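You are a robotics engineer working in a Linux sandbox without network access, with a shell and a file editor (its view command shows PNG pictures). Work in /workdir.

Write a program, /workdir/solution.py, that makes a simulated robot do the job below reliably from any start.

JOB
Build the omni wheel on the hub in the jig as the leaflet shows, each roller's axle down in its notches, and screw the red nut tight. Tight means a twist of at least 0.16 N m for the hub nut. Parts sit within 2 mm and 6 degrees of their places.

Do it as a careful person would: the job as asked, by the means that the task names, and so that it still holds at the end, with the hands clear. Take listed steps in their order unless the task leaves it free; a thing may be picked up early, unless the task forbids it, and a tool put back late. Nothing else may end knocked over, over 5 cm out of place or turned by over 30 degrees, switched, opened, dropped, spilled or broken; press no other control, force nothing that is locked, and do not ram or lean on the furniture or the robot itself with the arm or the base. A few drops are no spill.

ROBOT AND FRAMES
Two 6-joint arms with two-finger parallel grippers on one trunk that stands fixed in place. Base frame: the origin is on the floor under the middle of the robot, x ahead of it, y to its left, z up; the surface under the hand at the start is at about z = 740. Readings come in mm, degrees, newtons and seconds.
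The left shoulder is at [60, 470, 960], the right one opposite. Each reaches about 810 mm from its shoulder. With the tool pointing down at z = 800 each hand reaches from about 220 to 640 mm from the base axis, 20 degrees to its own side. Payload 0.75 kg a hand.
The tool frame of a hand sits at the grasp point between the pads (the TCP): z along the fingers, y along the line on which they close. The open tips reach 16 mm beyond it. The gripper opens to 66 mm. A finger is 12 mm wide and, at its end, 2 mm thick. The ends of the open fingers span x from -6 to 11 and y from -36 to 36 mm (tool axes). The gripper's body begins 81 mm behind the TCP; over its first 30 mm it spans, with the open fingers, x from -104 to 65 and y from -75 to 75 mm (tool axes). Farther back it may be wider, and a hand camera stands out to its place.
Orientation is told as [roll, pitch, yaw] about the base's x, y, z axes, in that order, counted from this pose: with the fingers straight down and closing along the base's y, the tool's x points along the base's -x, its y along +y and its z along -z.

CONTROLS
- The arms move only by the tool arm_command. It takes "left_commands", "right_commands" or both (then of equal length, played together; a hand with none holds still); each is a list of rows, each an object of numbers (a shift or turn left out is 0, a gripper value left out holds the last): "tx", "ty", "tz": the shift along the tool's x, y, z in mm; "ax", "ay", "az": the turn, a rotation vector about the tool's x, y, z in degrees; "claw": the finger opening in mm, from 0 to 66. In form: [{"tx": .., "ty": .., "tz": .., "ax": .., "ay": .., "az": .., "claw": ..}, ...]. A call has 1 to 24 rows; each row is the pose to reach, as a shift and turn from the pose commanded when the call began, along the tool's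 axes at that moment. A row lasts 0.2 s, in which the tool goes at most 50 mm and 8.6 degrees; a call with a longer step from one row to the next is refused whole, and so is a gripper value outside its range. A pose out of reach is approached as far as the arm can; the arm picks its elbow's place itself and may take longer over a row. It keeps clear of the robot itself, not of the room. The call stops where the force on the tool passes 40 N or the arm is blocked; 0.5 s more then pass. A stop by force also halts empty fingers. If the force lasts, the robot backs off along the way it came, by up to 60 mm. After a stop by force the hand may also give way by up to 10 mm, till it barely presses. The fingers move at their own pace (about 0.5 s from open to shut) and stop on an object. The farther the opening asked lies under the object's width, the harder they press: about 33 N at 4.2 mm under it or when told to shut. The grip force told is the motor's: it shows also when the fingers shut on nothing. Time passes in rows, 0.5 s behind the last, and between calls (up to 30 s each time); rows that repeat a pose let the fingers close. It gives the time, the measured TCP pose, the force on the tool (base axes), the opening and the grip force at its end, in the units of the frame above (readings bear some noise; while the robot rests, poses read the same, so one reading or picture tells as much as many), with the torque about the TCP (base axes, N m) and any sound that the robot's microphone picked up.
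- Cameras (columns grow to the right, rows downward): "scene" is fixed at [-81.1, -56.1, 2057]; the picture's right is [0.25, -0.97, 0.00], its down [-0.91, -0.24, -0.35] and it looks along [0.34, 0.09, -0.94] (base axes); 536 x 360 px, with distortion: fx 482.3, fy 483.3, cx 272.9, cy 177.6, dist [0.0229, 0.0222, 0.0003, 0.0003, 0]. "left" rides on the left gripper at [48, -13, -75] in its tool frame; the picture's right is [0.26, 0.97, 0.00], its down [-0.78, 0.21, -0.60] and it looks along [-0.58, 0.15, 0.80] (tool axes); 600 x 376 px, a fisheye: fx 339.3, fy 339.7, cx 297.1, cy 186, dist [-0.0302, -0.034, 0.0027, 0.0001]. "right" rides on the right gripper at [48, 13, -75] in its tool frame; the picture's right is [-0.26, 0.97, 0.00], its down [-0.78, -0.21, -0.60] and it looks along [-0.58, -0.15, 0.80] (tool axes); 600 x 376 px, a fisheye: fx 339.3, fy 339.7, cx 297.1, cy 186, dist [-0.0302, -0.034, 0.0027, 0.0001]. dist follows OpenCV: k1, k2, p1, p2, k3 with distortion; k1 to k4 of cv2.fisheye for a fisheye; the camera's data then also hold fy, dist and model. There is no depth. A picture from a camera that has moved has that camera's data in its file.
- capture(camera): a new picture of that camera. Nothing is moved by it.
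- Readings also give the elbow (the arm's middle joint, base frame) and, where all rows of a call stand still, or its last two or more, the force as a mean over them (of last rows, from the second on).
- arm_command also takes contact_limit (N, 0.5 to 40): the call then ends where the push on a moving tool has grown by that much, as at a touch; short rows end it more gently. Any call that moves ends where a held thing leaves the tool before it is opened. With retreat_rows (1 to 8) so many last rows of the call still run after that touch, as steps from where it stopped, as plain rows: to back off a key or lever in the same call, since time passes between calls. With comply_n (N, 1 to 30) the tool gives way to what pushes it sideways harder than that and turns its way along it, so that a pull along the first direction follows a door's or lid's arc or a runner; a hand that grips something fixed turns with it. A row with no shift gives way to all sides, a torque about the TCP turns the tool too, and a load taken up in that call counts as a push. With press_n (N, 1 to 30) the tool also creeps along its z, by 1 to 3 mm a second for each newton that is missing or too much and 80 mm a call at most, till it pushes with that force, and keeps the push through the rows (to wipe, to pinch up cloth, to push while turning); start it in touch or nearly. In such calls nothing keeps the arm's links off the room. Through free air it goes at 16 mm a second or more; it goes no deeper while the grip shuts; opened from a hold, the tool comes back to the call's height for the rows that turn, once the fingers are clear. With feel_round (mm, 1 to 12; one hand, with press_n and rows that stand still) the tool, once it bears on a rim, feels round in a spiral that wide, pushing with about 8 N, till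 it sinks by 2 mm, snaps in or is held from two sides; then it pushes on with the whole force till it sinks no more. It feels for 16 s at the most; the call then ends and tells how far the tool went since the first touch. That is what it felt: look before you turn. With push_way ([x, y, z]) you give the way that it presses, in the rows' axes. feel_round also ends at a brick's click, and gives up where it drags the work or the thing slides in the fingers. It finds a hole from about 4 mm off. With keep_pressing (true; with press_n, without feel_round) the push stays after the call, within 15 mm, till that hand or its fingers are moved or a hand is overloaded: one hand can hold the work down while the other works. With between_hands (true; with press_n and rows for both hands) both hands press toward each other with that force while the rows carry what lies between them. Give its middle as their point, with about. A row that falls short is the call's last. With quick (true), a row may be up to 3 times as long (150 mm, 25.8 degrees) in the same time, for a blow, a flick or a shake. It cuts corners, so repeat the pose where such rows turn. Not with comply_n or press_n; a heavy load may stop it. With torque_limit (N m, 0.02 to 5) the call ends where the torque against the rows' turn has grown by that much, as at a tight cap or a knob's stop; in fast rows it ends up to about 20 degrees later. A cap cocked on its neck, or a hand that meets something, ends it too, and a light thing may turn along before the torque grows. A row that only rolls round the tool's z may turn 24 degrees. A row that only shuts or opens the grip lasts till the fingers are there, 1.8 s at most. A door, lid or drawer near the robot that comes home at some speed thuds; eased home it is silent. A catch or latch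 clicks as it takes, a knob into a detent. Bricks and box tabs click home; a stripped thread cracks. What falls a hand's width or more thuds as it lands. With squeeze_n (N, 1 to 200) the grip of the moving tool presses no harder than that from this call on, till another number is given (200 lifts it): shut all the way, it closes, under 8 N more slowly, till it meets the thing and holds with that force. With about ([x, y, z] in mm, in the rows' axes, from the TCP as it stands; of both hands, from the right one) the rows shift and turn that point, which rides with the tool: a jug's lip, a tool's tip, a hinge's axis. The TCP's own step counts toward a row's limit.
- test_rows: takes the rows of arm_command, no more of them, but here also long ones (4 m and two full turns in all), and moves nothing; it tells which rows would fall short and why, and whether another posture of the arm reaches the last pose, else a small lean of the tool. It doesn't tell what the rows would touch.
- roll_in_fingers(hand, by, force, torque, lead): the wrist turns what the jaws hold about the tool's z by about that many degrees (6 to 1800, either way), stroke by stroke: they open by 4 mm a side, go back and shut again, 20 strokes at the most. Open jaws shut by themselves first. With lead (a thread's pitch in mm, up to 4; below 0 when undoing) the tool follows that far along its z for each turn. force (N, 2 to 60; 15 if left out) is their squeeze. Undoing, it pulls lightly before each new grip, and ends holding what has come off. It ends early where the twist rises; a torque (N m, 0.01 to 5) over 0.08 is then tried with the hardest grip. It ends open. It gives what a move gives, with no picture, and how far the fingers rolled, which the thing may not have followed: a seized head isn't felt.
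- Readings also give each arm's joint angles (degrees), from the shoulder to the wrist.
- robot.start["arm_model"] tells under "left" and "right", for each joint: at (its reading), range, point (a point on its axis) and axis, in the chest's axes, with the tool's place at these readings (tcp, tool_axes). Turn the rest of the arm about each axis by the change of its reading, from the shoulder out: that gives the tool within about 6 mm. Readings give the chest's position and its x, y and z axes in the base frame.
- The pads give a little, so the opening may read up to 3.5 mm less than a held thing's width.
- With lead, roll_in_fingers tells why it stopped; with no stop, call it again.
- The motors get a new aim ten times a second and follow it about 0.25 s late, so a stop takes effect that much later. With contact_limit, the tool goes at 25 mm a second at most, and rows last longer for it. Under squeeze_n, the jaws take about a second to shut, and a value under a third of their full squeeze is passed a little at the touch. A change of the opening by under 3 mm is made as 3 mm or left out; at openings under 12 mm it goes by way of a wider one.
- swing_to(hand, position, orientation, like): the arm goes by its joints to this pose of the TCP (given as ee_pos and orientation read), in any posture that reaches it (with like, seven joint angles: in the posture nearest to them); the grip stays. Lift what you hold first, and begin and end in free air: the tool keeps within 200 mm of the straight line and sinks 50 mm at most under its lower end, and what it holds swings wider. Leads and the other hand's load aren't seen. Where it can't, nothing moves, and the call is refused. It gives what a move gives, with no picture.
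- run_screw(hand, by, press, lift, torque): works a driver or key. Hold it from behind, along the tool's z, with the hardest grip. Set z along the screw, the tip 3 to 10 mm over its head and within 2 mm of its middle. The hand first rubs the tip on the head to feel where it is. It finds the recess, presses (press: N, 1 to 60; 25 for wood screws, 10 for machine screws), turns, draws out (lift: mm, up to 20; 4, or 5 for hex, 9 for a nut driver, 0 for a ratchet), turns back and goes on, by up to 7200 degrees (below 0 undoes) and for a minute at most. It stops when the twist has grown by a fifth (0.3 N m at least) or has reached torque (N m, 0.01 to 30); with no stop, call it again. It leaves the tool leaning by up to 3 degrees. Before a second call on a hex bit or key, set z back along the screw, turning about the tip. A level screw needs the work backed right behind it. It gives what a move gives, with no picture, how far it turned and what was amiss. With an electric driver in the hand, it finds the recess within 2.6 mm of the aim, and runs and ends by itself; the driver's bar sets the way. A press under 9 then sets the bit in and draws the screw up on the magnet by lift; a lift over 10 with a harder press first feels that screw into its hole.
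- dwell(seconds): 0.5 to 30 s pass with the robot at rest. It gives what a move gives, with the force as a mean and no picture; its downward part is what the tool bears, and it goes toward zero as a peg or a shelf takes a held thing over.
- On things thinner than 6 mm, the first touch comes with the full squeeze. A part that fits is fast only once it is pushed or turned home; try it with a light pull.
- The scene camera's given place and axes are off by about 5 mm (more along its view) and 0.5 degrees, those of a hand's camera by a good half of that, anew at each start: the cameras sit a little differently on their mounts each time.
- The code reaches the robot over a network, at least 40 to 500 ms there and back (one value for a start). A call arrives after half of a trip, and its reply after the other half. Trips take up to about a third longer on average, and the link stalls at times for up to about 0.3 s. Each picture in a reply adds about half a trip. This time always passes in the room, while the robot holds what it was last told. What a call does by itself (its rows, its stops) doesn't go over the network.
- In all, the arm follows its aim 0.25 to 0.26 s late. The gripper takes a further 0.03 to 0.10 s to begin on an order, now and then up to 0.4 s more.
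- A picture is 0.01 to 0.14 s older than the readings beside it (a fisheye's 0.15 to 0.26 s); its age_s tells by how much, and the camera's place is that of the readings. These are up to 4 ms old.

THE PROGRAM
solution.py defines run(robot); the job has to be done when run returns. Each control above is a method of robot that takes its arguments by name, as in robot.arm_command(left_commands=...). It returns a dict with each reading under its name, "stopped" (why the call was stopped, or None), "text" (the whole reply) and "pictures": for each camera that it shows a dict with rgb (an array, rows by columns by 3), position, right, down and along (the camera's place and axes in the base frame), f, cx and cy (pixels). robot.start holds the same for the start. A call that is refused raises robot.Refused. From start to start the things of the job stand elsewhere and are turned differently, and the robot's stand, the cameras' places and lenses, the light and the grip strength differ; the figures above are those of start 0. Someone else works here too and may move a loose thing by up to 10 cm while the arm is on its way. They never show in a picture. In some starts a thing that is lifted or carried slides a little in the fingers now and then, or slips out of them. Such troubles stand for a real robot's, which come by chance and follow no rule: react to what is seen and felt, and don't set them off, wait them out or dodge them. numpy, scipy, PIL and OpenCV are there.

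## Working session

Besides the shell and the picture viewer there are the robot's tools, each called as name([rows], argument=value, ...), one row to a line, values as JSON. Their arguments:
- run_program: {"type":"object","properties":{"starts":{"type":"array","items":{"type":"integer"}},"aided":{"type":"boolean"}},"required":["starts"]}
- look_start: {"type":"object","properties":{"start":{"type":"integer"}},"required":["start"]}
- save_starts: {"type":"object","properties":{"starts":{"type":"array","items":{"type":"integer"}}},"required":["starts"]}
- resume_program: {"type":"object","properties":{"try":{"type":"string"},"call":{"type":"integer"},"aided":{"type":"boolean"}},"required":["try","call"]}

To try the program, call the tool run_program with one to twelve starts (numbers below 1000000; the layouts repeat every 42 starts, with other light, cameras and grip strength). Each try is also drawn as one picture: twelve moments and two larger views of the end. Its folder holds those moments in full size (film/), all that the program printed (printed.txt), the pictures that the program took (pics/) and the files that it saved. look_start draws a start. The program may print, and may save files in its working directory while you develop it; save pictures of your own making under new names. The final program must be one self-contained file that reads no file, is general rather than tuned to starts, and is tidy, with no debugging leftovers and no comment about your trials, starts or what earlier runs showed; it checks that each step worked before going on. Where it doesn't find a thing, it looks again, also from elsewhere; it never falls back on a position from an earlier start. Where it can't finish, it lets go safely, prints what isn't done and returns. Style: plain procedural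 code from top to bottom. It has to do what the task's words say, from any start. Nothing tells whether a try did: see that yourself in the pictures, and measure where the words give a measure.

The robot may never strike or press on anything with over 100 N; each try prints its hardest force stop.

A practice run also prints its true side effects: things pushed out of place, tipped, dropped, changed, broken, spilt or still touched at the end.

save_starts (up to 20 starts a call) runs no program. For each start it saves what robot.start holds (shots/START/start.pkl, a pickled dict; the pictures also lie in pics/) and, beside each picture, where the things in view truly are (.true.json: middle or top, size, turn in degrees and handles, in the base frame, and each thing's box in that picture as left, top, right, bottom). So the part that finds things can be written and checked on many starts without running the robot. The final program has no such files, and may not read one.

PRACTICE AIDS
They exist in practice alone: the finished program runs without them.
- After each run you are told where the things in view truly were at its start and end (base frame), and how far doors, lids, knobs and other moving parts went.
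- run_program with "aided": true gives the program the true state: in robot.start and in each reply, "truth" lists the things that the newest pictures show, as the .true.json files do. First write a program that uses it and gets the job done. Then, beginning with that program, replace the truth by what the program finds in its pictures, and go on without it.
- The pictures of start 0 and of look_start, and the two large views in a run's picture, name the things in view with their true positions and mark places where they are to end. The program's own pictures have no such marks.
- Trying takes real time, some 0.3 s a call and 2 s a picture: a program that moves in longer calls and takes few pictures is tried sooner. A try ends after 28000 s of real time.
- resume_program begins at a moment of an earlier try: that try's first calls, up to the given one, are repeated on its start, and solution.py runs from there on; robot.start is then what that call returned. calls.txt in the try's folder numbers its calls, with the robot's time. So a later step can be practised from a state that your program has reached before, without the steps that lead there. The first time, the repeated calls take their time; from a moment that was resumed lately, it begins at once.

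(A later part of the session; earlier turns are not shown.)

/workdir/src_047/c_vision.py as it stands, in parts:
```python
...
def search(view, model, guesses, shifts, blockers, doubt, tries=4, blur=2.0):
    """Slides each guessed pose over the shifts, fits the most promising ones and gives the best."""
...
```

```bash
cd /workdir && cat src/c_vision.py src/d_survey.py
```

```text
# ------------------------------------------------------------------ finding outlines in pictures

def camera_pose(picture):
    axes = np.c_[picture["right"], picture["down"], picture["along"]]
    return pose(Rotation.from_matrix(axes).as_matrix(), picture["position"])


def make_view(picture, camera, blockers=()):
    """A picture with the pose of its camera and the solids that are in its way."""
    rgb = picture["rgb"].astype(np.float32)
    return SimpleNamespace(lens=picture, camera=camera, rgb=rgb, smooth=cv2.GaussianBlur(rgb, (0, 0), 0.7),
                           blockers=list(blockers))


def project(view, points):
    lens, k = view.lens, view.lens["dist"]
    x, y, z = np.moveaxis(placed(inv(view.camera), points), -1, 0)
    off_axis = np.hypot(x, y) + 1e-9
    angle = np.minimum(np.arctan2(off_axis, z), 1.3)
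    if lens["model"] == "fisheye":
        scale = angle * np.polyval([k[3], k[2], k[1], k[0], 1], angle ** 2) / off_axis
    else:
        scale = np.tan(angle) * np.polyval([k[4], k[1], k[0], 1], np.minimum(np.tan(angle) ** 2, 1)) / off_axis
    return np.stack([lens["cx"] + lens["f"] * scale * x, lens["cy"] + lens["fy"] * scale * y], -1)


def sampled(image, pixels):
    pixels = pixels.astype(np.float32)
    return cv2.remap(image, pixels[..., 0], pixels[..., 1], cv2.INTER_LINEAR)


def in_picture(view, pixels):
    return (pixels > 5).all(1) & (pixels < np.array(view.rgb.shape[1::-1]) - 6).all(1)


def visible_edges(view, model, frame, blockers):
    """The model's edge points that show in the view, their pixels, and the edges' normals there."""
    eye = view.camera[:3, 3]
    points, tangents = model.edges(placed(inv(frame), eye))
    world = placed(frame, points)
    pixels = project(view, world)
    normals = unit(project(view, placed(frame, points + 0.1 * tangents)) - pixels)[:, ::-1] * (1, -1)
    if model.dark:
        normals *= np.sign(((pixels - project(view, frame[:3, 3])) * normals).sum(1))[:, None]
    keep = np.flatnonzero(in_picture(view, pixels))
    keep = keep[~hidden(world[keep], eye, view.blockers, -1.2)]
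    keep = keep[~hidden(world[keep], eye, blockers, -0.4)]
    keep = keep[~hidden(world[keep], eye, solids_at(frame, model.solids), 0.5 if model.dark else 0.15)]
    return points[keep], pixels[keep], normals[keep]


def nearest_edges(view, pixels, normals, reach, dark):
    """How far along each normal the picture has an edge, and whether it has one within reach."""
    steps = spread(reach + 1, 0.5)
    line = pixels[:, None] + steps[:, None] * normals[:, None]
    along = (normals[:, ::-1] * (1, -1))[:, None]
    colours = sum(sampled(view.smooth, line + side * along) for side in (-1, 0, 1)) / 3
    change = colours[:, 2:] - colours[:, :-2]
    slope = change.sum(2).clip(0) / np.sqrt(3) if dark else norm(change, axis=2)
    strength = slope / np.sqrt(4 * colours[:, 1:-1].mean(2) + 32)
    before, here, after = slope[:, :-2], slope[:, 1:-1], slope[:, 2:]
    peaks = np.where((here >= before) & (here >= after), strength[:, 1:-1], 0)
    steps = steps[2:-2]
    best = np.arange(len(pixels)), (np.sqrt(peaks.clip(0, 1)) * np.exp(-0.5 * (steps / reach) ** 2)).argmax(1)
    between = 0.25 * (before - after)[best] / np.minimum((before - 2 * here + after)[best], -1e-6)
    return steps[best[1]] + between.clip(-0.25, 0.25), peaks[best] > 0.18


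def fit(view, model, guess, blockers, doubt, reaches=(6, 4, 3, 2, 2)):
    """Moves the guessed pose until the model's edges lie on the picture's.

    doubt tells how far the guess may be off, along and about its own axes. The result holds the
    pose, the number of edge points that agree with the picture and their share of those in view.
    """
    def moved(values):
        return guess @ pose(Rotation.from_rotvec(values[3:], degrees=True).as_matrix(), values[:3])

    values, pull = np.zeros(6), np.diag(1 / np.square(np.array(doubt, float)))
    for reach in reaches:
        points, pixels, normals = visible_edges(view, model, moved(values), blockers)
        if model.lift and guess[2, 3] < TABLE + FLANGE_TOP:  # the underside of a roller merges with its shadow
            lit = points @ moved(values)[2, :3] > -8.5
            points, pixels, normals = points[lit], pixels[lit], normals[lit]
        if len(points) < 10:
            return SimpleNamespace(pose=guess, count=0, share=0.0)
        offsets, found = nearest_edges(view, pixels, normals, reach, model.dark)
        slopes = np.stack([((project(view, placed(moved(values + 0.01 * axis), points)) - pixels) * normals).sum(1) / 0.01
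                           for axis in np.eye(6)], 1)
        change = np.zeros(6)
        for scale in np.geomspace(reach / 2, reach / 5, 6):
            weights = found / (1 + ((slopes @ change - offsets) / scale) ** 2)
            change = np.linalg.solve(slopes.T * weights @ slopes + pull, slopes.T @ (weights * offsets) - pull @ values)
        values = values + change
    agree = found & (abs(slopes @ change - offsets) < 0.8)
    return SimpleNamespace(pose=moved(values), count=int(agree.sum()), share=float(agree.mean()))


def edge_directions(image, dark, blur):
    """A complex picture of the edges' directions; doubled angles unless the dark side counts."""
    tone = cv2.GaussianBlur(np.sqrt(image + 8), (0, 0), 0.8)
    slope = (cv2.Sobel(tone, cv2.CV_32F, 1, 0) + 1j * cv2.Sobel(tone, cv2.CV_32F, 0, 1)) / 8
    if dark:
        field = slope.sum(2) / (abs(slope.sum(2)) + 0.8)
    else:
        field = (slope ** 2).sum(2) / ((abs(slope) ** 2).sum(2) + 0.03)
    return cv2.GaussianBlur(np.dstack([field.real, field.imag]).astype(np.float32), (0, 0), blur)


def search(view, model, guesses, shifts, blockers, doubt, tries=4, blur=2.0):
    """Slides each guessed pose over the shifts, fits the most promising ones and gives the best."""
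    field = edge_directions(view.rgb, model.dark, blur)
    ranked = []
    for guess in guesses:
        points, _, normals = visible_edges(view, model, guess, blockers)
        if len(points) < 10:
            continue
        some = slice(None, None, 1 + len(points) // 200)
        way = (normals[some] @ (1, 1j)) ** (1 if model.dark else 2)
        met = sampled(field, project(view, placed(guess, points[some]) + shifts[:, None]))
        scores = (met[..., 0] * way.real + met[..., 1] * way.imag).mean(1)
        for _ in range(2):
            best = shifts[scores.argmax()]
            ranked.append((scores.max(), shift(best) @ guess))
            scores[norm((shifts - best)[:, :2], axis=1) < 6] = -1
    ranked.sort(key=lambda entry: -entry[0])
    fits = [fit(view, model, frame, blockers, doubt, (3 * blur, 6, 4, 3, 2, 2)) for _, frame in ranked[:tries]]
    return max(fits, key=lambda result: result.share * result.count ** 0.3,
               default=SimpleNamespace(pose=guesses[0], count=0, share=0.0))


def blackness(view, frame, blockers):
    """The share of a roller's outline along which the picture is black inside and lighter outside."""
    _, pixels, normals = visible_edges(view, ROLLER, frame, blockers)
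    inside, outside = sampled(view.smooth, np.array([pixels - 7 * normals, pixels + 7 * normals]))
    outside = outside.mean(1)
    return (inside.max(1) < np.minimum(0.45 * np.percentile(outside, 75), 0.8 * outside)).mean()


def in_sight(view, points, blockers):
    eye = view.camera[:3, 3]
    return points[in_picture(view, project(view, points)) & ~hidden(points, eye, view.blockers, -1.5) & ~hidden(points, eye, blockers, 0)]


def axle_contrast(view, frame, blockers):
    """How clearly, from 0 to 1, the picture shows the ends of the axle of a roller at frame."""
    points = in_sight(view, placed(frame, grid([0], (-15, -13.5, 13.5, 15), [0])), blockers + solids_at(frame, ROLLER.solids[1:]))
    if not len(points):
        return 0.5
    across = unit(np.cross(frame[:3, 1], view.camera[:3, 3] - frame[:3, 3]))
    light = sampled(view.smooth, project(view, points[:, None] + spread(3, 0.25)[:, None] * across)).mean(2)
    ridge = abs(light[:, 3:-3] - (light[:, :-6] + light[:, 6:]) / 2).max(1)
    return np.mean(np.minimum(ridge / (0.12 * light.max(1) + 5), 1))


def looks_red(view, frame, blockers):
    """Tells whether the top of a nut at frame is red in the picture."""
    points = in_sight(view, placed(frame, level(circle(11, 16), NUT_HEIGHT)), blockers)
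    if not len(points):
        return False
    red, green, _ = np.median(sampled(view.smooth, project(view, points[None]))[0], 0)
    return red > 1.6 * green


def bleached(view):
    """The view with all that has a colour made light, so that only black stands out."""
    colour = ((np.ptp(view.smooth, axis=2) / (view.smooth.max(2) + 15) - 0.22) / 0.1).clip(0, 1)[..., None]
    light = 0.6 * np.percentile(view.smooth.mean(2), 80)
    return make_view({**view.lens, "rgb": view.rgb + colour * (light - view.rgb).clip(0)}, view.camera, view.blockers)


def search_any_roller(view, guess, shifts, blockers):
    """Looks for a roller that may lean on something, stand on its end or be lighter than its ground."""
    turns = grid(spread(90, 15), [0], spread(90, 15))
    guesses = guess @ pose(Rotation.from_rotvec(turns[norm(turns, axis=1) < 92], degrees=True).as_matrix())
    return search(view, WHOLE_ROLLER, guesses[abs(guesses[:, 2, 1]) < 0.88], shifts, blockers, WHOLE_ROLLER.doubt, tries=8)


def confirm_roller(view, first, guess, shifts, blockers):
    """The best fit of a roller, if a first one leaves doubt; its outline is nearly square, and dark neighbours blur it."""
    def merit(seen):
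        axle = axle_contrast(view, seen.pose, blockers)
        if seen.count <= 18 or axle < 0.45 or blackness(view, seen.pose, blockers) < (0.3 if axle > 0.7 else 0.78):
            return 0.0
        return seen.share + 0.4 * axle - 0.008 * abs((seen.pose - guess)[2, 3])

    if merit(first) > 1.2:
        return first
    whole, sight = search_any_roller(view, guess, shifts, blockers), first.pose[:3, 3] - view.camera[:3, 3]
    fits = [first, whole] if whole.share > 0.72 else [first]
    for picture in (view, bleached(view)):
        for yaw, rise in grid((0, 90), (-8, 0, 8)):
            start = shift(sight * (rise + (guess - first.pose)[2, 3]) / sight[2]) @ first.pose
            fits.append(search(picture, ROLLER, [turned(start, UP * (yaw + more)) for more in spread(30, 10)],
                               grid(spread(5, 1), spread(5, 1), [0]), blockers, ROLLER.doubt, tries=1, blur=1.0))
    best = max(fits, key=merit)
    return best if merit(best) else SimpleNamespace(pose=first.pose, count=0, share=0.0)


# ------------------------------------------------------------------ the map of the table

CELL = 2.0
MAP_X, MAP_Y = np.arange(140, 900, CELL), np.arange(-660, 660, CELL)
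MAP = grid(MAP_X, MAP_Y).reshape(len(MAP_X), len(MAP_Y), 2)


def from_above(view, height):
    """The picture spread out on the map at this height, in units of the table top's colour."""
    top = sampled(view.rgb, project(view, np.dstack([MAP, np.full(MAP.shape[:2], TABLE + height)])))
    middle = top[(abs(MAP[..., 0] - 470) < 150) & (abs(MAP[..., 1]) < 300)] + 1
    middle = np.log(middle[middle.mean(1) > 0.5 * np.percentile(middle.mean(1), 80)])
    tints = (middle - middle.mean(1, keepdims=True))[::20]
    commonest = tints[(norm(tints[:, None] - tints[::4], axis=2) < 0.02).sum(1).argmax()]
    usual = np.exp(np.median(middle[norm(middle - middle.mean(1, keepdims=True) - commonest, axis=1) < 0.03], 0))
    return top / usual


def colours_of(top):
    """Masks for the colours that tell the things on the table apart."""
    light = top.mean(2)
    red, green, blue = np.moveaxis(top, 2, 0) / (3 * light + 0.05)
    yellow = (green - blue > 0.2) & (red - green < 0.2)
    return SimpleNamespace(blue=blue - red > 0.17, yellow=yellow, red=(red - green > 0.27) & ~yellow,
                           dark=(light < 0.42) & (np.ptp(top, axis=2) < 0.17),
                           tan=(red - blue > 0.11) & (red - green < 0.15) & ~yellow & (light > 0.5),
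                           white=top.min(2) > 1.13, grey=(abs(red - blue) < 0.06) & (light > 0.55) & (light < 1.2))


def share_within(mask, inner, outer):
    """For each cell, the mean of the mask over a ring around it."""
    radius = np.hypot(*np.meshgrid(*[spread(outer, CELL)] * 2))
    ring = ((radius >= inner) & (radius <= outer)).astype(np.float32)
    return cv2.filter2D(mask.astype(np.float32), -1, ring / ring.sum())


def peaks_of(scores, least, apart, count):
    scores, found = cv2.GaussianBlur(scores.astype(np.float32), (0, 0), 1), []
    while len(found) < count and scores.max() > least:
        found.append(MAP[np.unravel_index(scores.argmax(), scores.shape)])
        scores[norm(MAP - found[-1], axis=2) < apart] = 0
    return found


def large_patches(mask, trim, share=1.0):
    """The connected parts of the mask that have this share of the largest one's size; thin bits do not count."""
    brush = cv2.getStructuringElement(cv2.MORPH_ELLIPSE, (int(trim / CELL) | 1,) * 2)
    labels = cv2.connectedComponents(cv2.morphologyEx(mask.astype(np.uint8), cv2.MORPH_OPEN, brush))[1]
    sizes = np.bincount(labels.ravel(), minlength=2)
    return (labels > 0) & (sizes[labels] >= share * sizes[1:].max())


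def filled_hull(mask):
    filled = np.zeros(mask.shape, np.uint8)
    if mask.any():
        cv2.fillConvexPoly(filled, cv2.convexHull(cv2.findNonZero(mask.astype(np.uint8))), 1)
    return filled > 0


def leaflet_solids(sheet):
    """The leaflet as a wedge that stands on the sheet's near edge and leans back."""
    outline = cv2.approxPolyDP(cv2.convexHull(MAP[sheet].astype(np.float32)), 6, True)[:, 0].astype(float)
    sides = [side for side in zip(outline, np.roll(outline, 1, 0)) if abs(side[0][1] - side[1][1]) > 200]
    if not sides:
        return []
    foot = np.array(min(sides, key=lambda side: side[0][0] + side[1][0]))
    back = unit(foot[0] - foot[1])[::-1] * (1, -1)
    back *= np.sign(back[0])
    return [solid(level(foot, TABLE), level(foot + 200 * back, TABLE), level(foot + 115 * back, TABLE + 270))]


def map_table(view):
    """Notes the area where parts may lie, the bare table top in it, the parts board and the leaflet."""
    colours = colours_of(from_above(view, 3))
    sheet = filled_hull(large_patches(colours.white & (MAP[..., 0] > 450), 8))
    job.area = filled_hull(large_patches(colours.grey & ~sheet, 24, 0.15)) & ~sheet
    board = large_patches(colours_of(from_above(view, 9)).tan & job.area, 16)
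    job.board = []
    if board.sum() * CELL ** 2 > 12000:
        job.board = [prism(cv2.boxPoints(cv2.minAreaRect(MAP[board].astype(np.float32))), TABLE - 20, TABLE + 9)]
    job.fixtures = [prism(oblong(900, 900), TABLE - 200, TABLE)] + job.board + (leaflet_solids(sheet) if sheet.any() else [])
    job.room = CELL * cv2.distanceTransform((colours.grey & job.area).astype(np.uint8), cv2.DIST_L2, 5)


def floor_under(place):
    on_board = any((planes @ (*place[:2], TABLE, 1)).max() < 0 for planes, _ in job.board)
    return TABLE + 9 * on_board


def within_reach(choose, reach):
    """The cells within reach of either shoulder or of both, as choose is np.minimum or np.maximum."""
    return choose(*[norm(MAP - shoulder[:2], axis=2) for shoulder in SHOULDERS.values()]) < reach


def spot_hubs(view):
    """Poses at which the picture may show the hub, the likeliest first."""
    top = from_above(view, 20)
    colours = colours_of(top)
    other = colours.blue | colours.yellow | colours.red | ~job.area
    detail = np.minimum(norm(np.gradient(top.mean(2)), axis=0), 0.06) / 0.06
    scores = (share_within(detail, 0, 34) - share_within(2 * other + colours.dark, 0, 38)) * within_reach(np.maximum, 830)
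    fits = [search(view, HUB, shift((*place, TABLE)) @ spin("z", np.arange(0, 180, 7.5)), grid(spread(24, 2), spread(24, 2), [0]),
                   [], (10, 10, 0.5, 0.2, 0.2, 10), tries=2, blur=0.8) for place in peaks_of(scores, 0.05, 50, 8)]
    return [result.pose for result in sorted(fits, key=lambda result: -result.share)]


def out_of_sight(view, places):
    """Which places on the table lie outside the view, or behind the fingers, the leaflet, the jig or the wheel."""
    solids = [prism(oblong(43, 53), 0, 12), prism(circle(31, 12), 0, FLANGE_TOP), prism(circle(14, 12), 0, STUD_TOP)]
    if job.top is not job.hub:
        solids += [prism(circle(63, 16), FLANGE_TOP, FLANGE_TOP + 24), prism(circle(19, 12), FLANGE_TOP, STUD_TOP + 14)]
    points = level(places.reshape(-1, 2), TABLE + 12)
    covered = hidden(points, view.camera[:3, 3], solids_at(job.hub.pose, solids) + view.blockers + job.fixtures, -2)
    return (covered | ~in_picture(view, project(view, points))).reshape(places.shape[:-1])


def spot_parts(view):
    """The loose parts that the picture seems to show, as (model, place), the likeliest first."""
    low, high, shown = colours_of(from_above(view, 6)), colours_of(from_above(view, 12)), ~out_of_sight(view, MAP)
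    nearness = np.interp(norm(MAP - job.hub.pose[:2, 3], axis=2), (370, 420, 470, 480), (1, 0.6, 0.5, 0))
    nearness *= within_reach(np.minimum, 810) & (job.area | filled_hull(large_patches(low.grey & shown, 24, 0.15)))
    spotted = []
    for model, mask, inner, outer, count in ((NOTCHED, low.blue, 48, 68, 2), (STAR, low.yellow, 48, 68, 2),
                                             (NUT, low.red, 15, 24, 3), (ROLLER, high.dark, 11, 24, 15)):
        around = share_within(low.grey | low.tan, outer, outer + 8)
        scores = (share_within(mask & shown, 0, inner) - 0.5 * share_within(mask, outer, outer + 8)) * (around > 0.4) * nearness
        spotted += [(model, np.r_[place, floor_under(place) + model.lift]) for place in peaks_of(scores, 0.3, 1.8 * inner, count)]
    return spotted
```

```bash
cd /workdir && cat > e70.py <<'EOF'
import glob,re,os
n=0
for d in sorted(glob.glob('runs/0[2-4]*')):
    f=d+'/log.txt'
    if not os.path.exists(f): continue
    L=open(f).read().split('\n')
    last=''
    n+=1
    for i,l in enumerate(L):
        m=re.search(r' take (\w+)',l)
        if m: last=m.group(1);src=l[l.index('['):l.index(']')+1]
        if 'left the tool' in l:
            nx=[x for x in L[i:i+12] if 'examine' in x]
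            print(d[5:],l[:5],last,src,nx[0][nx[0].index('examine'):] if nx else '')
print(n)
EOF
python3 e70.py | grep -v roller; python3 e70.py | grep -c roller; python3 e70.py | awk '{print $1}' | sed 's/.*start//' | sort -un | tr '\n' ' '
```

```text
0Traceback (most recent call last):
  File "/workdir/e70.py", line 14, in <module>
    print(d[5:],l[:5],last,src,nx[0][nx[0].index('examine'):] if nx else '')
                           ^^^
NameError: name 'src' is not defined
Traceback (most recent call last):
  File "/workdir/e70.py", line 14, in <module>
    print(d[5:],l[:5],last,src,nx[0][nx[0].index('examine'):] if nx else '')
                           ^^^
NameError: name 'src' is not defined
Traceback (most recent call last):
  File "/workdir/e70.py", line 14, in <module>
    print(d[5:],l[:5],last,src,nx[0][nx[0].index('examine'):] if nx else '')
                           ^^^
NameError: name 'src' is not defined
```

```bash
cd /workdir && grep -v "nudge\|fit \|travel" runs/047_start1017/log.txt | cut -c1-170 | sed -n 1,70p
```

```text
   7    11 calibrate right
  12    27 -> True
  12    27 calibrate left
  19    50 -> True
  19    50 survey
  22    60 === checkpoint 1
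  22    60 fetch_from_behind_hub
  22    60  examine roller[638.  20. 752.] 50
  25    69  -> True
  25    69  take roller[639.  23. 752.] plan(left 23.8 w24 None)
  33    96   glide left [638.1  26.7 755.2] [ 0.3 -0.6 -0.7] 8 -> 8.0
  39   104   glide left [638.1  26.7 755.2] [ 0.3 -0.6 -0.7] 0.3 -> -0.1
  40   107   set_claw left 0 -> None
  41   109   move_straight left [ 0.  0. 25.] -> True
  42   109  -> True
  42   109  put_down left <[330.   0. 752.] y144.0 t0.0>
  50   124   glide left [330.   0. 752.] [-0. -0. -1.] -14 -> -2.1
  50   124   let_go left
  51   126    set_claw left 40.6 -> None
  52   128    move_straight left [ 0.  0. 32.] -> True
  52   128  take roller[625.  -4. 752.] plan(left 17.3 w28 None)
  60   146   glide left [626.8  -1.2 750.6] [ 0.6 -0.4 -0.7] 8 -> 7.8
  63   150   glide left [626.8  -1.2 750.6] [ 0.6 -0.4 -0.7] 0.3 -> 0.2
  64   152   set_claw left 0 -> None
  65   155   move_straight left [ 0.  0. 25.] -> True
  66   155  -> True
  66   155  put_down left <[316. -66. 752.] y144.0 t0.0>
  67   159   !! arm_command stopped in row 6 (left hand): the held thing left the tool; the commanded pose is now the measured one []
  68   160 locate notched plate
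  68   160  examine notched plate[ 372. -256.  740.] 80
  73   177  -> True
  73   177 -> notched plate[ 377. -250.  740.]
  73   177 plan_move notched plate[ 377. -250.  740.] [.] -> plan(right 1.2 w34 <[491.2 -27.1 771.8] y0.7 t0.0>)
  73   177 rehearse plan(right 1.2 w34 <[491.2 -27.1 771.8] y0.7 t0.0>)
  77   186 -> True
  77   186 take notched plate[ 377. -250.  740.] plan(right 1.2 w34 <[491.2 -27.1 771.8] y0.7 t0.0>)
  85   201  glide right [ 380.8 -249.   747.4] [-0.   0.2 -1. ] 8 -> 8.6
  88   205  glide right [ 380.8 -249.   747.4] [-0.   0.2 -1. ] 0.3 -> -0.6
  89   208  set_claw right 0 -> None
  90   210  move_straight right [ 0.  0. 25.] -> True
  91   210 -> True
  91   210 seat_plate notched plate[ 380. -249.  763.] plan(right 1.2 w34 <[491.2 -27.1 771.8] y0.7 t0.0>)
 101   228  glide right [491.2 -27.1 771.8] [-0. -0. -1.] 31.5 -> 30.8
 111   241  glide right [491.2 -27.1 771.8] [-0. -0. -1.] 0.5 -> 1.2
 111   241  let_go right
 112   242   set_claw right 52.6 -> None
 113   244   move_straight right [ 0.  0. 32.] -> True
 113   244  plate_is_down right notched plate[491. -27. 772.] 1.4
 115   247  -> True
 115   247 -> True
 115   247 === checkpoint 2
 115   247 locate roller
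 115   247  examine roller[642. 258. 752.] 50
 120   264  -> True
 120   264 -> roller[641. 257. 752.]
 120   264 plan_move roller[641. 257. 752.] [8] -> plan(left 1.0 w24 <[490.6  22.9 783.3] y90.7 t0.0>)
 120   264 take roller[641. 257. 752.] plan(left 1.0 w24 <[490.6  22.9 783.3] y90.7 t0.0>)
 127   280  glide left [642.4 256.6 748.2] [ 0.2 -0.  -1. ] 8 -> 8.4
 130   284  glide left [642.4 256.6 748.2] [ 0.2 -0.  -1. ] 0.3 -> 0.5
 131   286  set_claw left 0 -> None
 132   289  move_straight left [ 0.  0. 25.] -> True
 133   289 -> True
 133   289 seat_roller roller[641. 256. 773.] plan(left 1.0 w24 <[490.6  22.9 783.3] y90.7 t0.0>)
 133   289  hover left <[490.6  22.9 783.3] y-89.3 t10.0> 28
 137   296  -> True
 137   296  line_up left <[490.6  22.9 783.3] y90.7 t0.0> 15.5 [1.6 0.7]
 140   300   glide left [490.6  22.9 783.3] [-0. -0. -1.] 16.5 -> 16.0
 143   303  -> True
 146   308  glide left [490.6  22.9 783.3] [-0. -0. -1.] 9.5 -> 8.7
 150   312  glide left [490.6  22.9 783.3] [-0. -0. -1.] 2 -> 2.7
```

```bash
cd /workdir && sed -i "s/    last=''/    last=src=''/" e70.py && python3 e70.py > /tmp/slips.txt; grep -v roller /tmp/slips.txt; grep -c roller /tmp/slips.txt; grep roller /tmp/slips.txt | tail -45
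```

```text
020_start0  838    
020_start0  838    
021_start0  545  star [507. -92. 740.] examine star plate[510. -94. 740.] 80
022_start1  660  nut [ 382. -245.  740.] examine nut[ 538. -440.  740.] 50
022_start1  970  nut [ 383. -247.  740.] 
022_start3  579  nut [455. 332. 740.] examine nut[ 530. -376.  740.] 50
022_start3  850  nut [455. 331. 740.] 
024_start16  475  star [ 591. -192.  740.] examine star plate[ 590. -191.  740.] 80
024_start16  494  star [ 591. -191.  740.] examine star plate[ 590. -191.  740.] 80
024_start16  807  nut [325.  76. 740.] 
024_start16  867  nut [325.  76. 740.] 
024_start16  881  nut [325.  76. 740.] 
024_start16  895  nut [325.  76. 740.] 
024_start16  921  nut [325.  76. 740.] 
024_start16  934  nut [325.  76. 740.] 
024_start16  948  nut [325.  76. 740.] 
028_start13   34  notched [ 426. -186.  740.] examine notched plate[ 429. -184.  740.] 80
028_start13   35  notched [ 426. -186.  740.] examine notched plate[ 429. -184.  740.] 80
029_start13   67  notched [ 426. -187.  740.] examine notched plate[ 447. -152.  740.] 80
034_start24   42  notched [ 344. -189.  740.] examine notched plate[ 343. -190.  740.] 80
034_start24  596  nut [442.  36. 797.] examine nut[437.  33. 740.] 50
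034_start24  645  nut [442.  37. 797.] examine nut[439.  34. 740.] 50
034_start30  580  star [ 563. -274.  740.] examine star plate[ 566. -271.  740.] 80
037_start114  785  nut [ 337. -135.  740.] 
037_start93  563  star [ 557. -225.  740.] examine star plate[ 528. -101.  740.] 80
045_start92  553  nut [462.  98. 740.] examine nut[398.  71. 740.] 50
047_start1023  511  nut [337. 100. 740.] examine nut[428.  74. 740.] 50
047_start1026  592  star [ 435. -229.  740.] examine star plate[385.  29. 740.] 80
87
16
024_start16   37  roller [617.   1. 752.] examine roller[614.   6. 752.] 50
031_start11   84  roller [614. 144. 752.] examine roller[616. 147. 761.] 50
034_start20  268  roller [689. 202. 752.] examine roller[331.  50. 752.] 50
034_start23  130  roller [ 559. -144.  752.] examine roller[476. -36. 752.] 50
034_start30  125  roller [625. -42. 752.] examine roller[624. -39. 752.] 50
034_start30  126  roller [625. -42. 752.] examine roller[624. -39. 752.] 50
037_start102   80  roller [426.  87. 752.] examine roller[427.  87. 752.] 50
041_start1012  282  roller [578.   2. 752.] examine roller[578.   7. 752.] 50
041_start1012  404  roller [386. 146. 752.] 
041_start1017  254  roller [638.  25. 752.] examine roller[641.  22. 752.] 50
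045_start1010  259  roller [ 493. -101.  752.] examine roller[304. 114. 761.] 50
046_start1017   63  roller [624.  -3. 752.] examine roller[627.  -2. 752.] 50
046_start177   36  roller [640.  32. 752.] examine roller[644.  32. 752.] 50
047_start1017   67  roller [625.  -4. 752.] examine notched plate[ 372. -256.  740.] 80
047_start1017  168  roller [466.  62. 752.] examine roller[424. 260. 752.] 50
047_start135  244  roller [470.  62. 752.] 
```

```bash
cd /workdir && cat > e71.py <<'EOF'
import glob,re,os,sys
for d in sorted(glob.glob('runs/'+sys.argv[1])):
    L=open(d+'/log.txt').read().split('\n')
    for i,l in enumerate(L):
        if ' seat_plate' in l:
            j=i+1
            while j<len(L) and not L[j][11:].startswith('->'): j+=1
            S=L[i:j+1]
            g=[x.split('->')[-1].strip() for x in S if ' glide' in x]
            tr=[x for x in S if 'travel' in x]
            jj=re.search(r' j (\[.*\])',tr[0]).group(1) if tr else ''
            print(d[5:],l[:5],l.split()[3],re.search(r'plan\((\w+ [\d.]+)',l).group(1),jj,'ntr',sum('travel' in x for x in S[:next((k for k,x in enumerate(S) if 'glide' in x),len(S))]),g,L[j][11:])
EOF
python3 e71.py '04[7]*'; python3 e71.py '040*'; python3 e71.py '038*'
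```

```text
047_start1017   91  notched right 1.2 [46. 64. 36.  2. 65.  6.] ntr 1 ['30.8', '1.2'] -> True
047_start1019   73  notched right 6.0 [ 48.  67.  33.   4.  57. -12.] ntr 1 ['29.4', '25.1'] -> False
047_start1019  118  notched right 7.9 [ 49.  67.  33.   4.  56. -12.] ntr 1 ['31.1', '1.3'] -> True
047_start1019  509  star right 4.9 [50. 67. 32. -2. 57.  4.] ntr 1 ['15.5', '12.7'] -> False
047_start1019  554  star right 6.6 [50. 66. 33. -3. 57.  4.] ntr 1 ['17.7', '12.2'] -> False
047_start1019  602  star right 8.1 [50. 62. 44. -3. 45.  5.] ntr 1 ['16.0', '0.9'] -> True
047_start1020   41  notched right 14.4 [ 50.  67.  39.   8.  37. -15.] ntr 1 ['30.1', '0.3'] -> True
047_start1020  519  star left 0.6 [-43.  61.  41.   3.  73.   4.] ntr 1 ['15.2', '1.3'] -> True
047_start1021  105  notched left 11.1 [-33.  56.  57. -28.  45.  56.] ntr 1 ['31.9', '0.4'] -> True
047_start1021  638  star left 1.7 [-39.  61.  42.  -2.  60.  15.] ntr 1 ['16.2', '1.1'] -> True
047_start1022   43  notched right 0.6 [30. 48. 66. -0. 67. -1.] ntr 1 ['30.1', '1.1'] -> True
047_start1022  460  star right 0.0 [30. 47. 66. -0. 67.  7.] ntr 2 ['16.9', '1.2', '-4.3'] -> True
047_start1023   78  notched left 3.5 [-42.  54.  55.   0.  55.  -4.] ntr 1 ['32.3', '1.0'] -> True
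047_start1023  452  star left 2.5 [-44.  53.  56.   4.  55. -18.] ntr 1 ['17.5', '0.9', '-3.8'] -> True
047_start1024   79  notched right 1.1 [44. 59. 46. -3. 65. -8.] ntr 1 ['31.9', '1.1'] -> True
047_start1024  515  star right 0.1 [45. 59. 44. -4. 67.  4.] ntr 1 ['17.4', '9.0'] -> True
047_start1025   73  notched right 1.2 [46. 62. 40.  1. 61. -2.] ntr 1 ['31.4', '25.3'] -> False
047_start1025  117  notched right 0.6 [46. 64. 37.  1. 64. -1.] ntr 1 ['31.7', '20.4'] -> True
047_start1025  573  star right 0.4 [46. 64. 34.  1. 67. -1.] ntr 1 ['17.2', '11.4'] -> False
047_start1025  620  star right 0.1 [47. 64. 36.  0. 65.  0.] ntr 1 ['14.3', '0.7'] -> True
047_start1026   43  notched right 1.9 [56. 60. 42.  2. 65.  6.] ntr 1 ['29.8', '25.1'] -> False
047_start1026   90  notched right 1.4 [56. 60. 42.  4. 66. -5.] ntr 1 ['29.7', '1.1'] -> True
047_start1026  591  star right 0.9 [57. 62. 39.  2. 68.  6.] ntr 1 [] -> FalseTraceback (most recent call last):
  File "/workdir/e71.py", line 12, in <module>
    print(d[5:],l[:5],l.split()[3],re.search(r'plan\((\w+ [\d.]+)',l).group(1),jj,'ntr',sum('travel' in x for x in S[:next((k for k,x in enumerate(S) if 'glide' in x),len(S))]),g,L[j][11:])
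                                   ^^^^^^^^^^^^^^^^^^^^^^^^^^^^^^^^^^^^^^^^
AttributeError: 'NoneType' object has no attribute 'group'
Traceback (most recent call last):
  File "/workdir/e71.py", line 3, in <module>
    L=open(d+'/log.txt').read().split('\n')
      ~~~~^^^^^^^^^^^^^^
FileNotFoundError: [Errno 2] No such file or directory: 'runs/040_start1008/log.txt'
Traceback (most recent call last):
  File "/workdir/e71.py", line 3, in <module>
    L=open(d+'/log.txt').read().split('\n')
      ~~~~^^^^^^^^^^^^^^
FileNotFoundError: [Errno 2] No such file or directory: 'runs/038_start32/log.txt'
```

```bash
cd /workdir && awk '/seat_plate/{c++} c>=1' runs/047_start1025/log.txt | sed -n 1,32p | cut -c1-170; echo ....; awk '/seat_plate/{c++} c>=2' runs/047_start1025/log.txt | sed -n 1,42p | cut -c1-170;  echo ....; awk '/seat_plate/{c++} c>=1' runs/047_start1026/log.txt | sed -n 1,24p | cut -c1-170
```

```text
  73   144 seat_plate notched plate[ 388. -244.  765.] plan(right 1.2 w34 <[491.8 -34.  771.8] y-0.1 t0.1>)
  74   149  travel right <[491.5 -34.1 850.1] y-130.0 t16.0> err [-0.  -0.7  0.3] [0.2 0.  0.3] j [46. 62. 40.  1. 61. -2.] True
  75   149  fit notched plate #75 545 0.89 d [-0.1 -0.1 -0. ] own [-0.1 -0.  -0. ] rot [-0.   0.1  0. ]
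  76   150   nudge [-0.1 -0.1 -3.5] got [-0.8 -1.5 -5.2] F 3.3 off 
  77   151   nudge [ 0.4  0.8 -3.5] got [-0.9 -0.3 -6.1] F 1.4 off 
  78   152   nudge [ 0.7  0.8 -3.5] got [-0.2  0.1 -4.2] F 1.4 off 
  79   153   nudge [ 0.8  0.7 -3.5] got [ 0.6  0.6 -3.7] F 1.5 off 
  80   154   nudge [ 0.8  0.7 -3.5] got [ 0.7  0.9 -3.6] F 1.5 off 
  81   154   nudge [ 0.4  0.2 -1.7] got [ 0.4  0.3 -1.8] F 1.7 off 
  81   154  glide right [491.8 -34.  771.8] [-0. -0. -1.] 31.5 -> 31.4
  82   155   nudge [ 0.   0.  -3.5] got [ 0.9  0.9 -2.4] F 2.0 off 
  83   156   nudge [-0.  -0.  -3.5] got [1.2 0.6 0. ] F 4.4 off 
  84   157   nudge [-0.  -0.  -3.5] got [ 0.7  0.7 -0.4] F 6.9 off 
  85   158   nudge [-0.  -0.  -3.5] got [ 0.3  0.7 -0.3] F 7.9 off 
  86   159   nudge [-0.  -0.  -3.5] got [1.2 1.1 0.1] F 11.3 off 
  87   160   nudge [-0.  -0.  -3.5] got [ 0.3  0.7 -2.2] F 13.4 off 
  88   161   nudge [ 0.   0.  15.8] got [-2.4 -2.6 -0.9] F 0.1 off 
  88   161  glide right [491.8 -34.  771.8] [-0. -0. -1.] 0.5 -> 25.3
  89   162  move_straight right [ 0.   0.  29.7] -> True
  89   162 -> False
  89   162 put_down right None
  90   166  travel right <[ 559.8 -343.8  781.3] y-179.9 t15.9> err [1.2 0.7 1.7] [ 0.3 -0.1  0. ] j [18. 49. 79. -7. 37. 26.] True
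  91   167   nudge [-0.7 -0.5 -4. ] got [-0.7  0.1 -4. ] F 4.6 off 
  92   168   nudge [-0.4 -0.6 -4. ] got [-0.6 -0.4 -3.6] F 4.9 off 
  93   169   nudge [-0.  -0.3 -4. ] got [-0.4 -0.2 -4.9] F 3.6 off 
  94   170   nudge [ 0.3 -0.2 -4. ] got [ 0.2 -0.6 -3.1] F 4.5 off 
  95   171   nudge [ 0.2  0.2 -4. ] got [ 0.5  0.  -1.4] F 9.8 off 
  96   172   nudge [0.  0.  3.5] got [0.1 0.  0.1] F 4.2 off 
  96   172  glide right [ 560. -344.  740.] [-0. -0. -1.] -14 -> 2.8
  96   172  let_go right
  97   173   set_claw right 52.5 -> None
  98   174   move_straight right [ 0.  0. 32.] -> True
....
 117   199 seat_plate notched plate[ 561. -344.  765.] plan(right 0.6 w34 <[491.8 -34.  771.8] y-0.1 t0.1>)
 118   202  travel right <[492.8 -32.7 850.6] y-129.9 t15.0> err [-0.7  1.  -1.9] [-0.1  0.2 -0.3] j [46. 64. 37.  1. 64. -1.] True
 119   202  fit notched plate #119 530 0.88 d [-0.  0. -0.] own [-0.  0. -0.] rot [0. 0. 0.]
 120   204   nudge [ 0.2 -1.1 -3.5] got [ 0.3 -2.5 -4.7] F 3.3 off 
 121   204   nudge [-0.   0.4 -3.5] got [ 0.7  0.5 -0.6] F 4.4 off 
 122   205   nudge [-0.5  0.1 -3.5] got [-0.8 -1.3 -5.7] F 2.3 off 
 123   206   nudge [ 0.1  0.9 -3.5] got [-0.2  0.4 -1.1] F 2.9 off 
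 124   207   nudge [ 0.2  0.6 -3.5] got [-0.4 -0.2 -6.3] F 3.0 off 
 125   208   nudge [ 0.5  0.8 -3.5] got [ 0.2  0.4 -3.5] F 2.1 off 
 125   208  glide right [491.8 -34.  771.8] [-0. -0. -1.] 31.5 -> 31.7
 126   209   nudge [ 0.   0.  -3.5] got [ 1.1  1.2 -0.5] F 3.1 off 
 127   210   nudge [-0.  -0.  -3.5] got [-0.4 -0.1 -3.8] F 3.7 off 
 128   210   nudge [-0.  -0.  -3.5] got [ 0.6  0.6 -0.9] F 6.1 off 
 129   211   nudge [-0.  -0.  -3.5] got [ 0.1  0.1 -0.1] F 8.7 off 
 130   212   nudge [-0.  -0.  -3.5] got [ 0.8  0.7 -3.6] F 10.9 off 
 131   213   nudge [-0.  -0.  -3.5] got [ 0.   0.  -0.5] F 11.2 off 
 132   214   nudge [-0.  -0.  -3.5] got [ 0.1  0.6 -0.4] F 13.8 off 
 133   215   nudge [-0.  -0.  -3.5] got [ 0.5  0.3 -1.5] F 13.4 off 
 134   216   nudge [ 0.   0.  16.7] got [-1.4 -1.3  0.1] F 0.5 off 
 134   216  glide right [491.8 -34.  771.8] [-0. -0. -1.] 0.5 -> 20.4
 134   216  let_go right
 135   217   set_claw right 52.5 -> None
 136   219   move_straight right [ 0.  0. 32.] -> True
 136   219  plate_is_down right notched plate[492. -34. 772.] 1.4
 137   221   travel right <[480.3 -54.  856.7] y-120.0 t15.0> err [-0.   0.8 -0.9] [-0.1  0.  -0.2] j [ 44.  57.  48.   5.  59. -15.] True
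 138   221   fit notched plate #138 636 0.91 d [-0.5 -0.1 -0.6] own [-0.5 -0.1 -0.6] rot [-0.7  0.4 -0.1]
 138   221   fit hub top #138 56 0.71 d [ 0.  -0.  -0.1] own [ 0.  -0.  -0.1] rot [0.  0.  0.1]
 138   221  -> True
 138   221 -> True
 138   221 === checkpoint 2
 138   221 locate roller
 138   221  examine roller[346. 180. 752.] 50
 140   229   travel right <[ 181.8 -605.7 1009. ] y137.5 t1.0> err [0.2 0.3 3.3] [-0.2 -0.2  0.1] j [-45. -25. 120.  -0.  85.   0.] True
 142   236   travel left <[339.6 183.7 816.9] y150.0 t5.0> err [-1.6  1.9  0.4] [ 0.1  0.1 -0.1] j [-41.  30. 103.  -6.  43.  -8.] True
 143   236   fit roller #143 41 0.72 d [-8.2  5.1 12. ] own [ 9.1 -3.3 12. ] rot [-2.6 -0.   5.8]
 143   236   fit roller #143 67 0.94 d [-4.   2.6 -0. ] own [-4.5  1.5 -0. ] rot [3.8 2.9 6. ]
 143   236   fit roller #143 41 0.72 d [-8.8  2.4 19.2] own [ 8.9 -2.3 19.2] rot [-0.4  0.  -0.2]
 143   236   fit roller #143 43 0.75 d [-5.3  1.5 11.6] own [ 5.4 -1.5 11.6] rot [-0.9  0.   0.3]
 143   236   fit roller #143 42 0.74 d [-1.4  0.2  3.2] own [ 1.5 -0.2  3.2] rot [ 0.3 -0.  -1. ]
 143   236   fit roller #143 37 0.65 d [-3.4 -1.2  5.5] own [ 1.5 -3.5  5.4] rot [ 1.8  0.3 -4.8]
 143   236   fit roller #143 38 0.67 d [ 0.3 -2.2 -2.5] own [ 2.1  0.7 -2.5] rot [ 1.7 -0.  -4.7]
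 143   236   fit roller #143 38 0.67 d [  3.9  -3.2 -10.2] own [  2.7   4.6 -10. ] rot [ 1.6  0.3 -4.5]
....
  43    88 seat_plate notched plate[ 263. -250.  765.] plan(right 1.9 w34 <[387.1  28.  771.8] y-0.3 t0.0>)
  44    94  travel right <[388.5  29.9 848.5] y-129.9 t10.6> err [ 0.9 -0.3  0.7] [ 0.3 -0.  -0.1] j [56. 60. 42.  2. 65.  6.] True
  45    94  fit notched plate #45 560 0.89 d [-0.1 -0.1 -0. ] own [-0.1 -0.1 -0. ] rot [-0.   0.1 -0. ]
  46    95   nudge [-0.  -0.  -3.5] got [-0.1 -1.5 -5.3] F 3.6 off 
  47    96   nudge [ 0.1  0.9 -3.5] got [ 0.1  0.1 -3.3] F 3.6 off 
  48    97   nudge [ 0.   0.8 -3.5] got [-0.9 -0.4 -6.8] F 0.3 off 
  49    98   nudge [ 0.5  0.9 -3.5] got [ 0.   0.4 -4.5] F 0.6 off 
  50    98   nudge [ 0.6  0.9 -3.5] got [ 0.6  1.6 -3.1] F 1.4 off 
  51    99   nudge [ 0.3 -0.  -1.4] got [0.7 0.8 0.4] F 2.3 off 
  52   100   nudge [-0.2 -0.5 -1.8] got [0.7 1.1 0. ] F 2.2 off 
  53   101   nudge [-0.2 -0.5 -1.8] got [ 0.2  0.3 -0.2] F 2.4 off 
  54   102   nudge [-0.1 -0.5 -1.6] got [-0.4 -0.9 -3.3] F 2.5 off 
  54   102  glide right [387.1  28.  771.8] [-0. -0. -1.] 31.5 -> 29.8
  55   103   nudge [-0.  -0.  -3.5] got [ 0.3  0.3 -0.2] F 5.1 off 
  56   104   nudge [-0.  -0.  -3.5] got [ 1.  -0.4 -1.7] F 8.6 off 
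  57   105   nudge [-0.  -0.  -3.5] got [ 0.7  0.6 -0.6] F 10.5 off 
  58   106   nudge [-0.  -0.  -3.5] got [ 0.2  0.6 -0.9] F 11.4 off 
  59   106   nudge [-0.  -0.  -3.5] got [ 0.1  0.2 -0.2] F 17.4 off 
  60   107   nudge [ 0.   0.  13.9] got [-1.3 -1.7 -1.1] F 0.4 off 
  60   107  glide right [387.1  28.  771.8] [-0. -0. -1.] 0.5 -> 25.1
  61   109  move_straight right [ 0.   0.  29.9] -> True
  61   109 -> False
  61   109 put_down right None
  62   114  travel right <[ 592.2 -237.1  779.7] y-159.6 t10.6> err [-1.3 -2.7 -3.2] [-0.1  0.1 -0.1] j [23. 63. 52.  3. 55.  1.] True
```

```bash
cd /workdir && awk '$1>=905 && $1<=940' runs/047_start1021/log.txt | cut -c1-230; python3 rep.py '047*' | cut -c1-260
```

```text
 905  1205   fit star plate #905 206 0.95 d [-0.4  1.3 -1.5] own [-1.3 -0.4 -1.5] rot [-0.3  0.2 -0. ]
 905  1205   fit nut #905 106 0.83 d [ 0.  -0.  -0.5] own [ 0.   0.  -0.5] rot [ 0.1  0.1 -0. ]
 905  1205  sight_nut left nut[540.  85. 803.] <[539.9  85.1 802.4] y-89.8 t0.1> -> True
 906  1206   nudge [-0.2 -1.2 -4. ] got [-1.2 -1.4 -4.7] F 2.0 off 
 907  1206   nudge [ 0.5 -0.4 -4. ] got [-0.2 -0.5 -4. ] F 2.4 off 
 908  1207   nudge [ 0.6 -0.1 -4. ] got [ 0.3 -0.6 -3.9] F 2.7 off 
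 909  1208   nudge [ 0.5  0.3 -3. ] got [ 0.6 -0.6 -2.3] F 2.2 off 
 909  1208  glide left [539.9  85.1 809.1] [-0. -0. -1.] 0.5 -> 1.2
 910  1209   set_claw left 0 -> None
 911  1213  turn_nut left .. -> False
 912  1214  set_claw left 50 -> None
 913  1215  move_straight left [ 0.  0. 20.] -> True
 915  1222  travel left <[536.5  84.7 842.4] y-173.8 t25.0> err [ 2.1 -0.9 -0.5] [-0.1 -0.1  0.4] j [-46.  64.  40.  25.  63. -59.] True
 916  1222   fit star plate #916 201 0.90 d [-0.3  0.   0. ] own [-0.  -0.3  0. ] rot [ 0.   0.  -1.9]
 916  1222   fit nut #916 92 0.72 d [ 0.1  0.  -0.5] own [-0.   0.1 -0.5] rot [ 0.1  0.1 -0. ]
 916  1222  sight_nut left nut[540.  85. 803.] <[539.9  85.1 802.4] y-89.8 t0.1> -> True
 917  1223   nudge [-1.5  0.1 -4. ] got [-3.3 -0.  -6.8] F 2.7 off 
 918  1224   nudge [ 0.5  0.2 -4. ] got [ 0.5 -0.7 -1.4] F 4.0 off 
 919  1224   nudge [ 0.2  0.6 -4. ] got [ 0.2  1.3 -4.1] F 4.3 off 
 920  1225   nudge [ 0.  -0.2 -4. ] got [ 0.3 -0.7 -2.1] F 4.3 off 
 921  1226   nudge [-0.2  0.3 -3.4] got [-0.2  0.6 -3.4] F 4.8 off 
 921  1226  glide left [539.9  85.1 808.6] [-0. -0. -1.] 0.5 -> 0.5
 922  1228   set_claw left 0 -> None
 923  1234   !! arm_command stopped in row 18 (left hand): the force on the tool passed its limit at 40 N (the readings are from after the stop); the commanded pose is now the measured one []
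 924  1234  turn_nut left .. -> False
 925  1235  set_claw left 50 -> None
 926  1237  move_straight left [ 0.  0. 20.] -> True
 927  1243  travel left <[536.5  84.7 841.9] y-173.8 t25.0> err [0.9 0.4 1.7] [-0.5 -0.   0.1] j [-46.  62.  42.  24.  61. -57.] True
 928  1243   fit star plate #928 210 0.95 d [-0.3 -0.6 -0.4] own [ 0.6 -0.3 -0.4] rot [-0.1  0.   3. ]
 928  1243   fit nut #928 101 0.80 d [ 0.1 -0.   0.2] own [0.  0.1 0.2] rot [ 0.1  0.1 -0. ]
 928  1243  sight_nut left nut[540.  85. 803.] <[539.9  85.1 802.4] y-89.8 t0.1> -> True
 929  1244   nudge [-0.9 -0.4 -4. ] got [-2.  -0.4 -5.1] F 3.8 off 
 930  1245   nudge [ 0.3 -0.2 -4. ] got [ 0.3 -0.1 -3.7] F 4.5 off 
 931  1245   nudge [ 0.1 -0.2 -4. ] got [ 0.1 -0.5 -3.5] F 4.6 off 
 932  1246   nudge [ 0.1  0.1 -4. ] got [ 0.   0.1 -4.4] F 4.2 off 
 933  1247   nudge [ 0.   0.1 -3. ] got [-0.2  0.1 -2.5] F 5.1 off 
 933  1247  glide left [539.9  85.1 808.8] [-0. -0. -1.] 0.5 -> 1.0
 934  1248   set_claw left 0 -> None
 935  1249   !! arm_command stopped in row 4 (left hand): the torque grew by the amount asked; the commanded pose is now the measured one []
 936  1250  turn_nut left .. -> True
 937  1251  set_claw left 50 -> None
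 938  1252  move_straight left [ 0.  0. 20.] -> True
 939  1255  travel left <[536.5  84.7 842.1] y-173.8 t25.0> err [-1.4  1.2 -2.2] [0.2 0.5 0.1] j [-47.  64.  40.  25.  64. -60.] True
 940  1255   fit star plate #940 235 0.91 d [0.2 0.7 0.6] own [-0.7  0.2  0.6] rot [ 0.1 -0.  -0.7]
 940  1255   fit nut #940 96 0.76 d [ 0.1 -0.2 -0.1] own [ 0.2  0.1 -0.1] rot [-0.1  0.2 -0. ]
 940  1255  sight_nut left nut[540.  85. 803.] <[539.9  85.1 802.4] y-89.8 t0.1> -> True
047_start1017 |1 22:fetch_from 42:put_down 66:put_down 67:!!the held thing left the tool [] |2 |3 168:!!the held thing left the tool [] 171:take-F |4 |5 |6 |7 |8 369:examine-F 371:seek_on_wh 371:?-F 373:seek_on_wh 385:examine-F 388:examine-F 391:examine-F |9 4
047_start1019 |1 22:fetch_from 43:put_down 89:seat_plate-F 89:put_down |2 |3 |4 |5 |6 |7 |8 |9 437:put_down |10 524:seat_plate-F 524:put_down 571:seat_plate-F 571:put_down |11 |12 |13 strokes 27
047_start1020 |1 22:fetch_from |2 |3 |4 141:take-F |5 |6 |7 |8 372:short4.2 |9 |10 487:put_down |11 |12 |13 strokes 14
047_start1021 |1 22:fetch_from 42:put_down 71:put_down |2 168:seat_roller-F 168:put_down |3 |4 |5 |6 |7 410:put_down |8 |9 528:put_down |10 608:put_down |11 923:!!the force on the tool passed its limit at 40 N (the readings |12 |13 strokes 23
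047_start1022 |1 22:fetch_from |2 |3 |4 |5 |6 |7 282:put_down |8 370:short5.4 |9 |10 486:plate_is_down-F 486:press_plat |11 |12 |13 strokes 10
047_start1023 |1 22:fetch_from 27:take-F 47:put_down |2 |3 |4 |5 |6 |7 |8 |9 |10 421:put_down 480:plate_is_down-F 480:press_plat |11 511:!!the held thing left the tool [] 512:hover-F 512:start_nut-F 517:examine-F 519:seek_on_wh 519:?-F 524:seek_on_wh 524:?-F 5
047_start1024 |1 22:fetch_from 47:put_down |2 |3 |4 |5 |6 |7 377:short5.7 |8 |9 |10 |11 552:put_down |12 |13 strokes 19
047_start1025 |1 22:fetch_from 42:put_down 89:seat_plate-F 89:put_down |2 157:put_down |3 |4 |5 |6 |7 |8 433:short4.7 442:seek_on_wh 442:check-F 442:seat_roller-F 482:seek_on_wh 482:check-F 482:seat_roller-F |9 |10 590:seat_plate-F 590:put_down |11 |12 |13 str
047_start1026 |1 22:fetch_from 61:seat_plate-F 61:put_down |2 |3 167:put_down |4 |5 |6 |7 396:hover-F 396:seat_roller-F 396:put_down |8 |9 |10 592:!!the held thing left the tool [] 593:seat_plate-F 595:examine-F 597:seek_on_wh 597:?-F 599:seek_on_wh 599:?-F 60
047_start1027 |1 22:fetch_from |2 |3 |4 |5 236:short4.9 |6 |7 |8 |9 |10 441:plate_is_down-F 441:press_plat |11 517:sightnut-F |12 |13 strokes 10
047_start135 |1 22:fetch_from 38:put_down 62:put_down |2 |3 |4 |5 244:!!the held thing left the tool [] 246:put_down |6 |7 |8 |9 |10 486:plate_is_down-F 486:press_plat |11 |12 |13 strokes 27
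047_start51 |1 22:fetch_from 38:put_down 61:put_down |2 |3 159:examine-F |4 |5 |6 298:put_down |7 |8 416:short4.2 |9 |10 502:seat_plate-F 502:put_down |11 |12 |13 strokes 24
```

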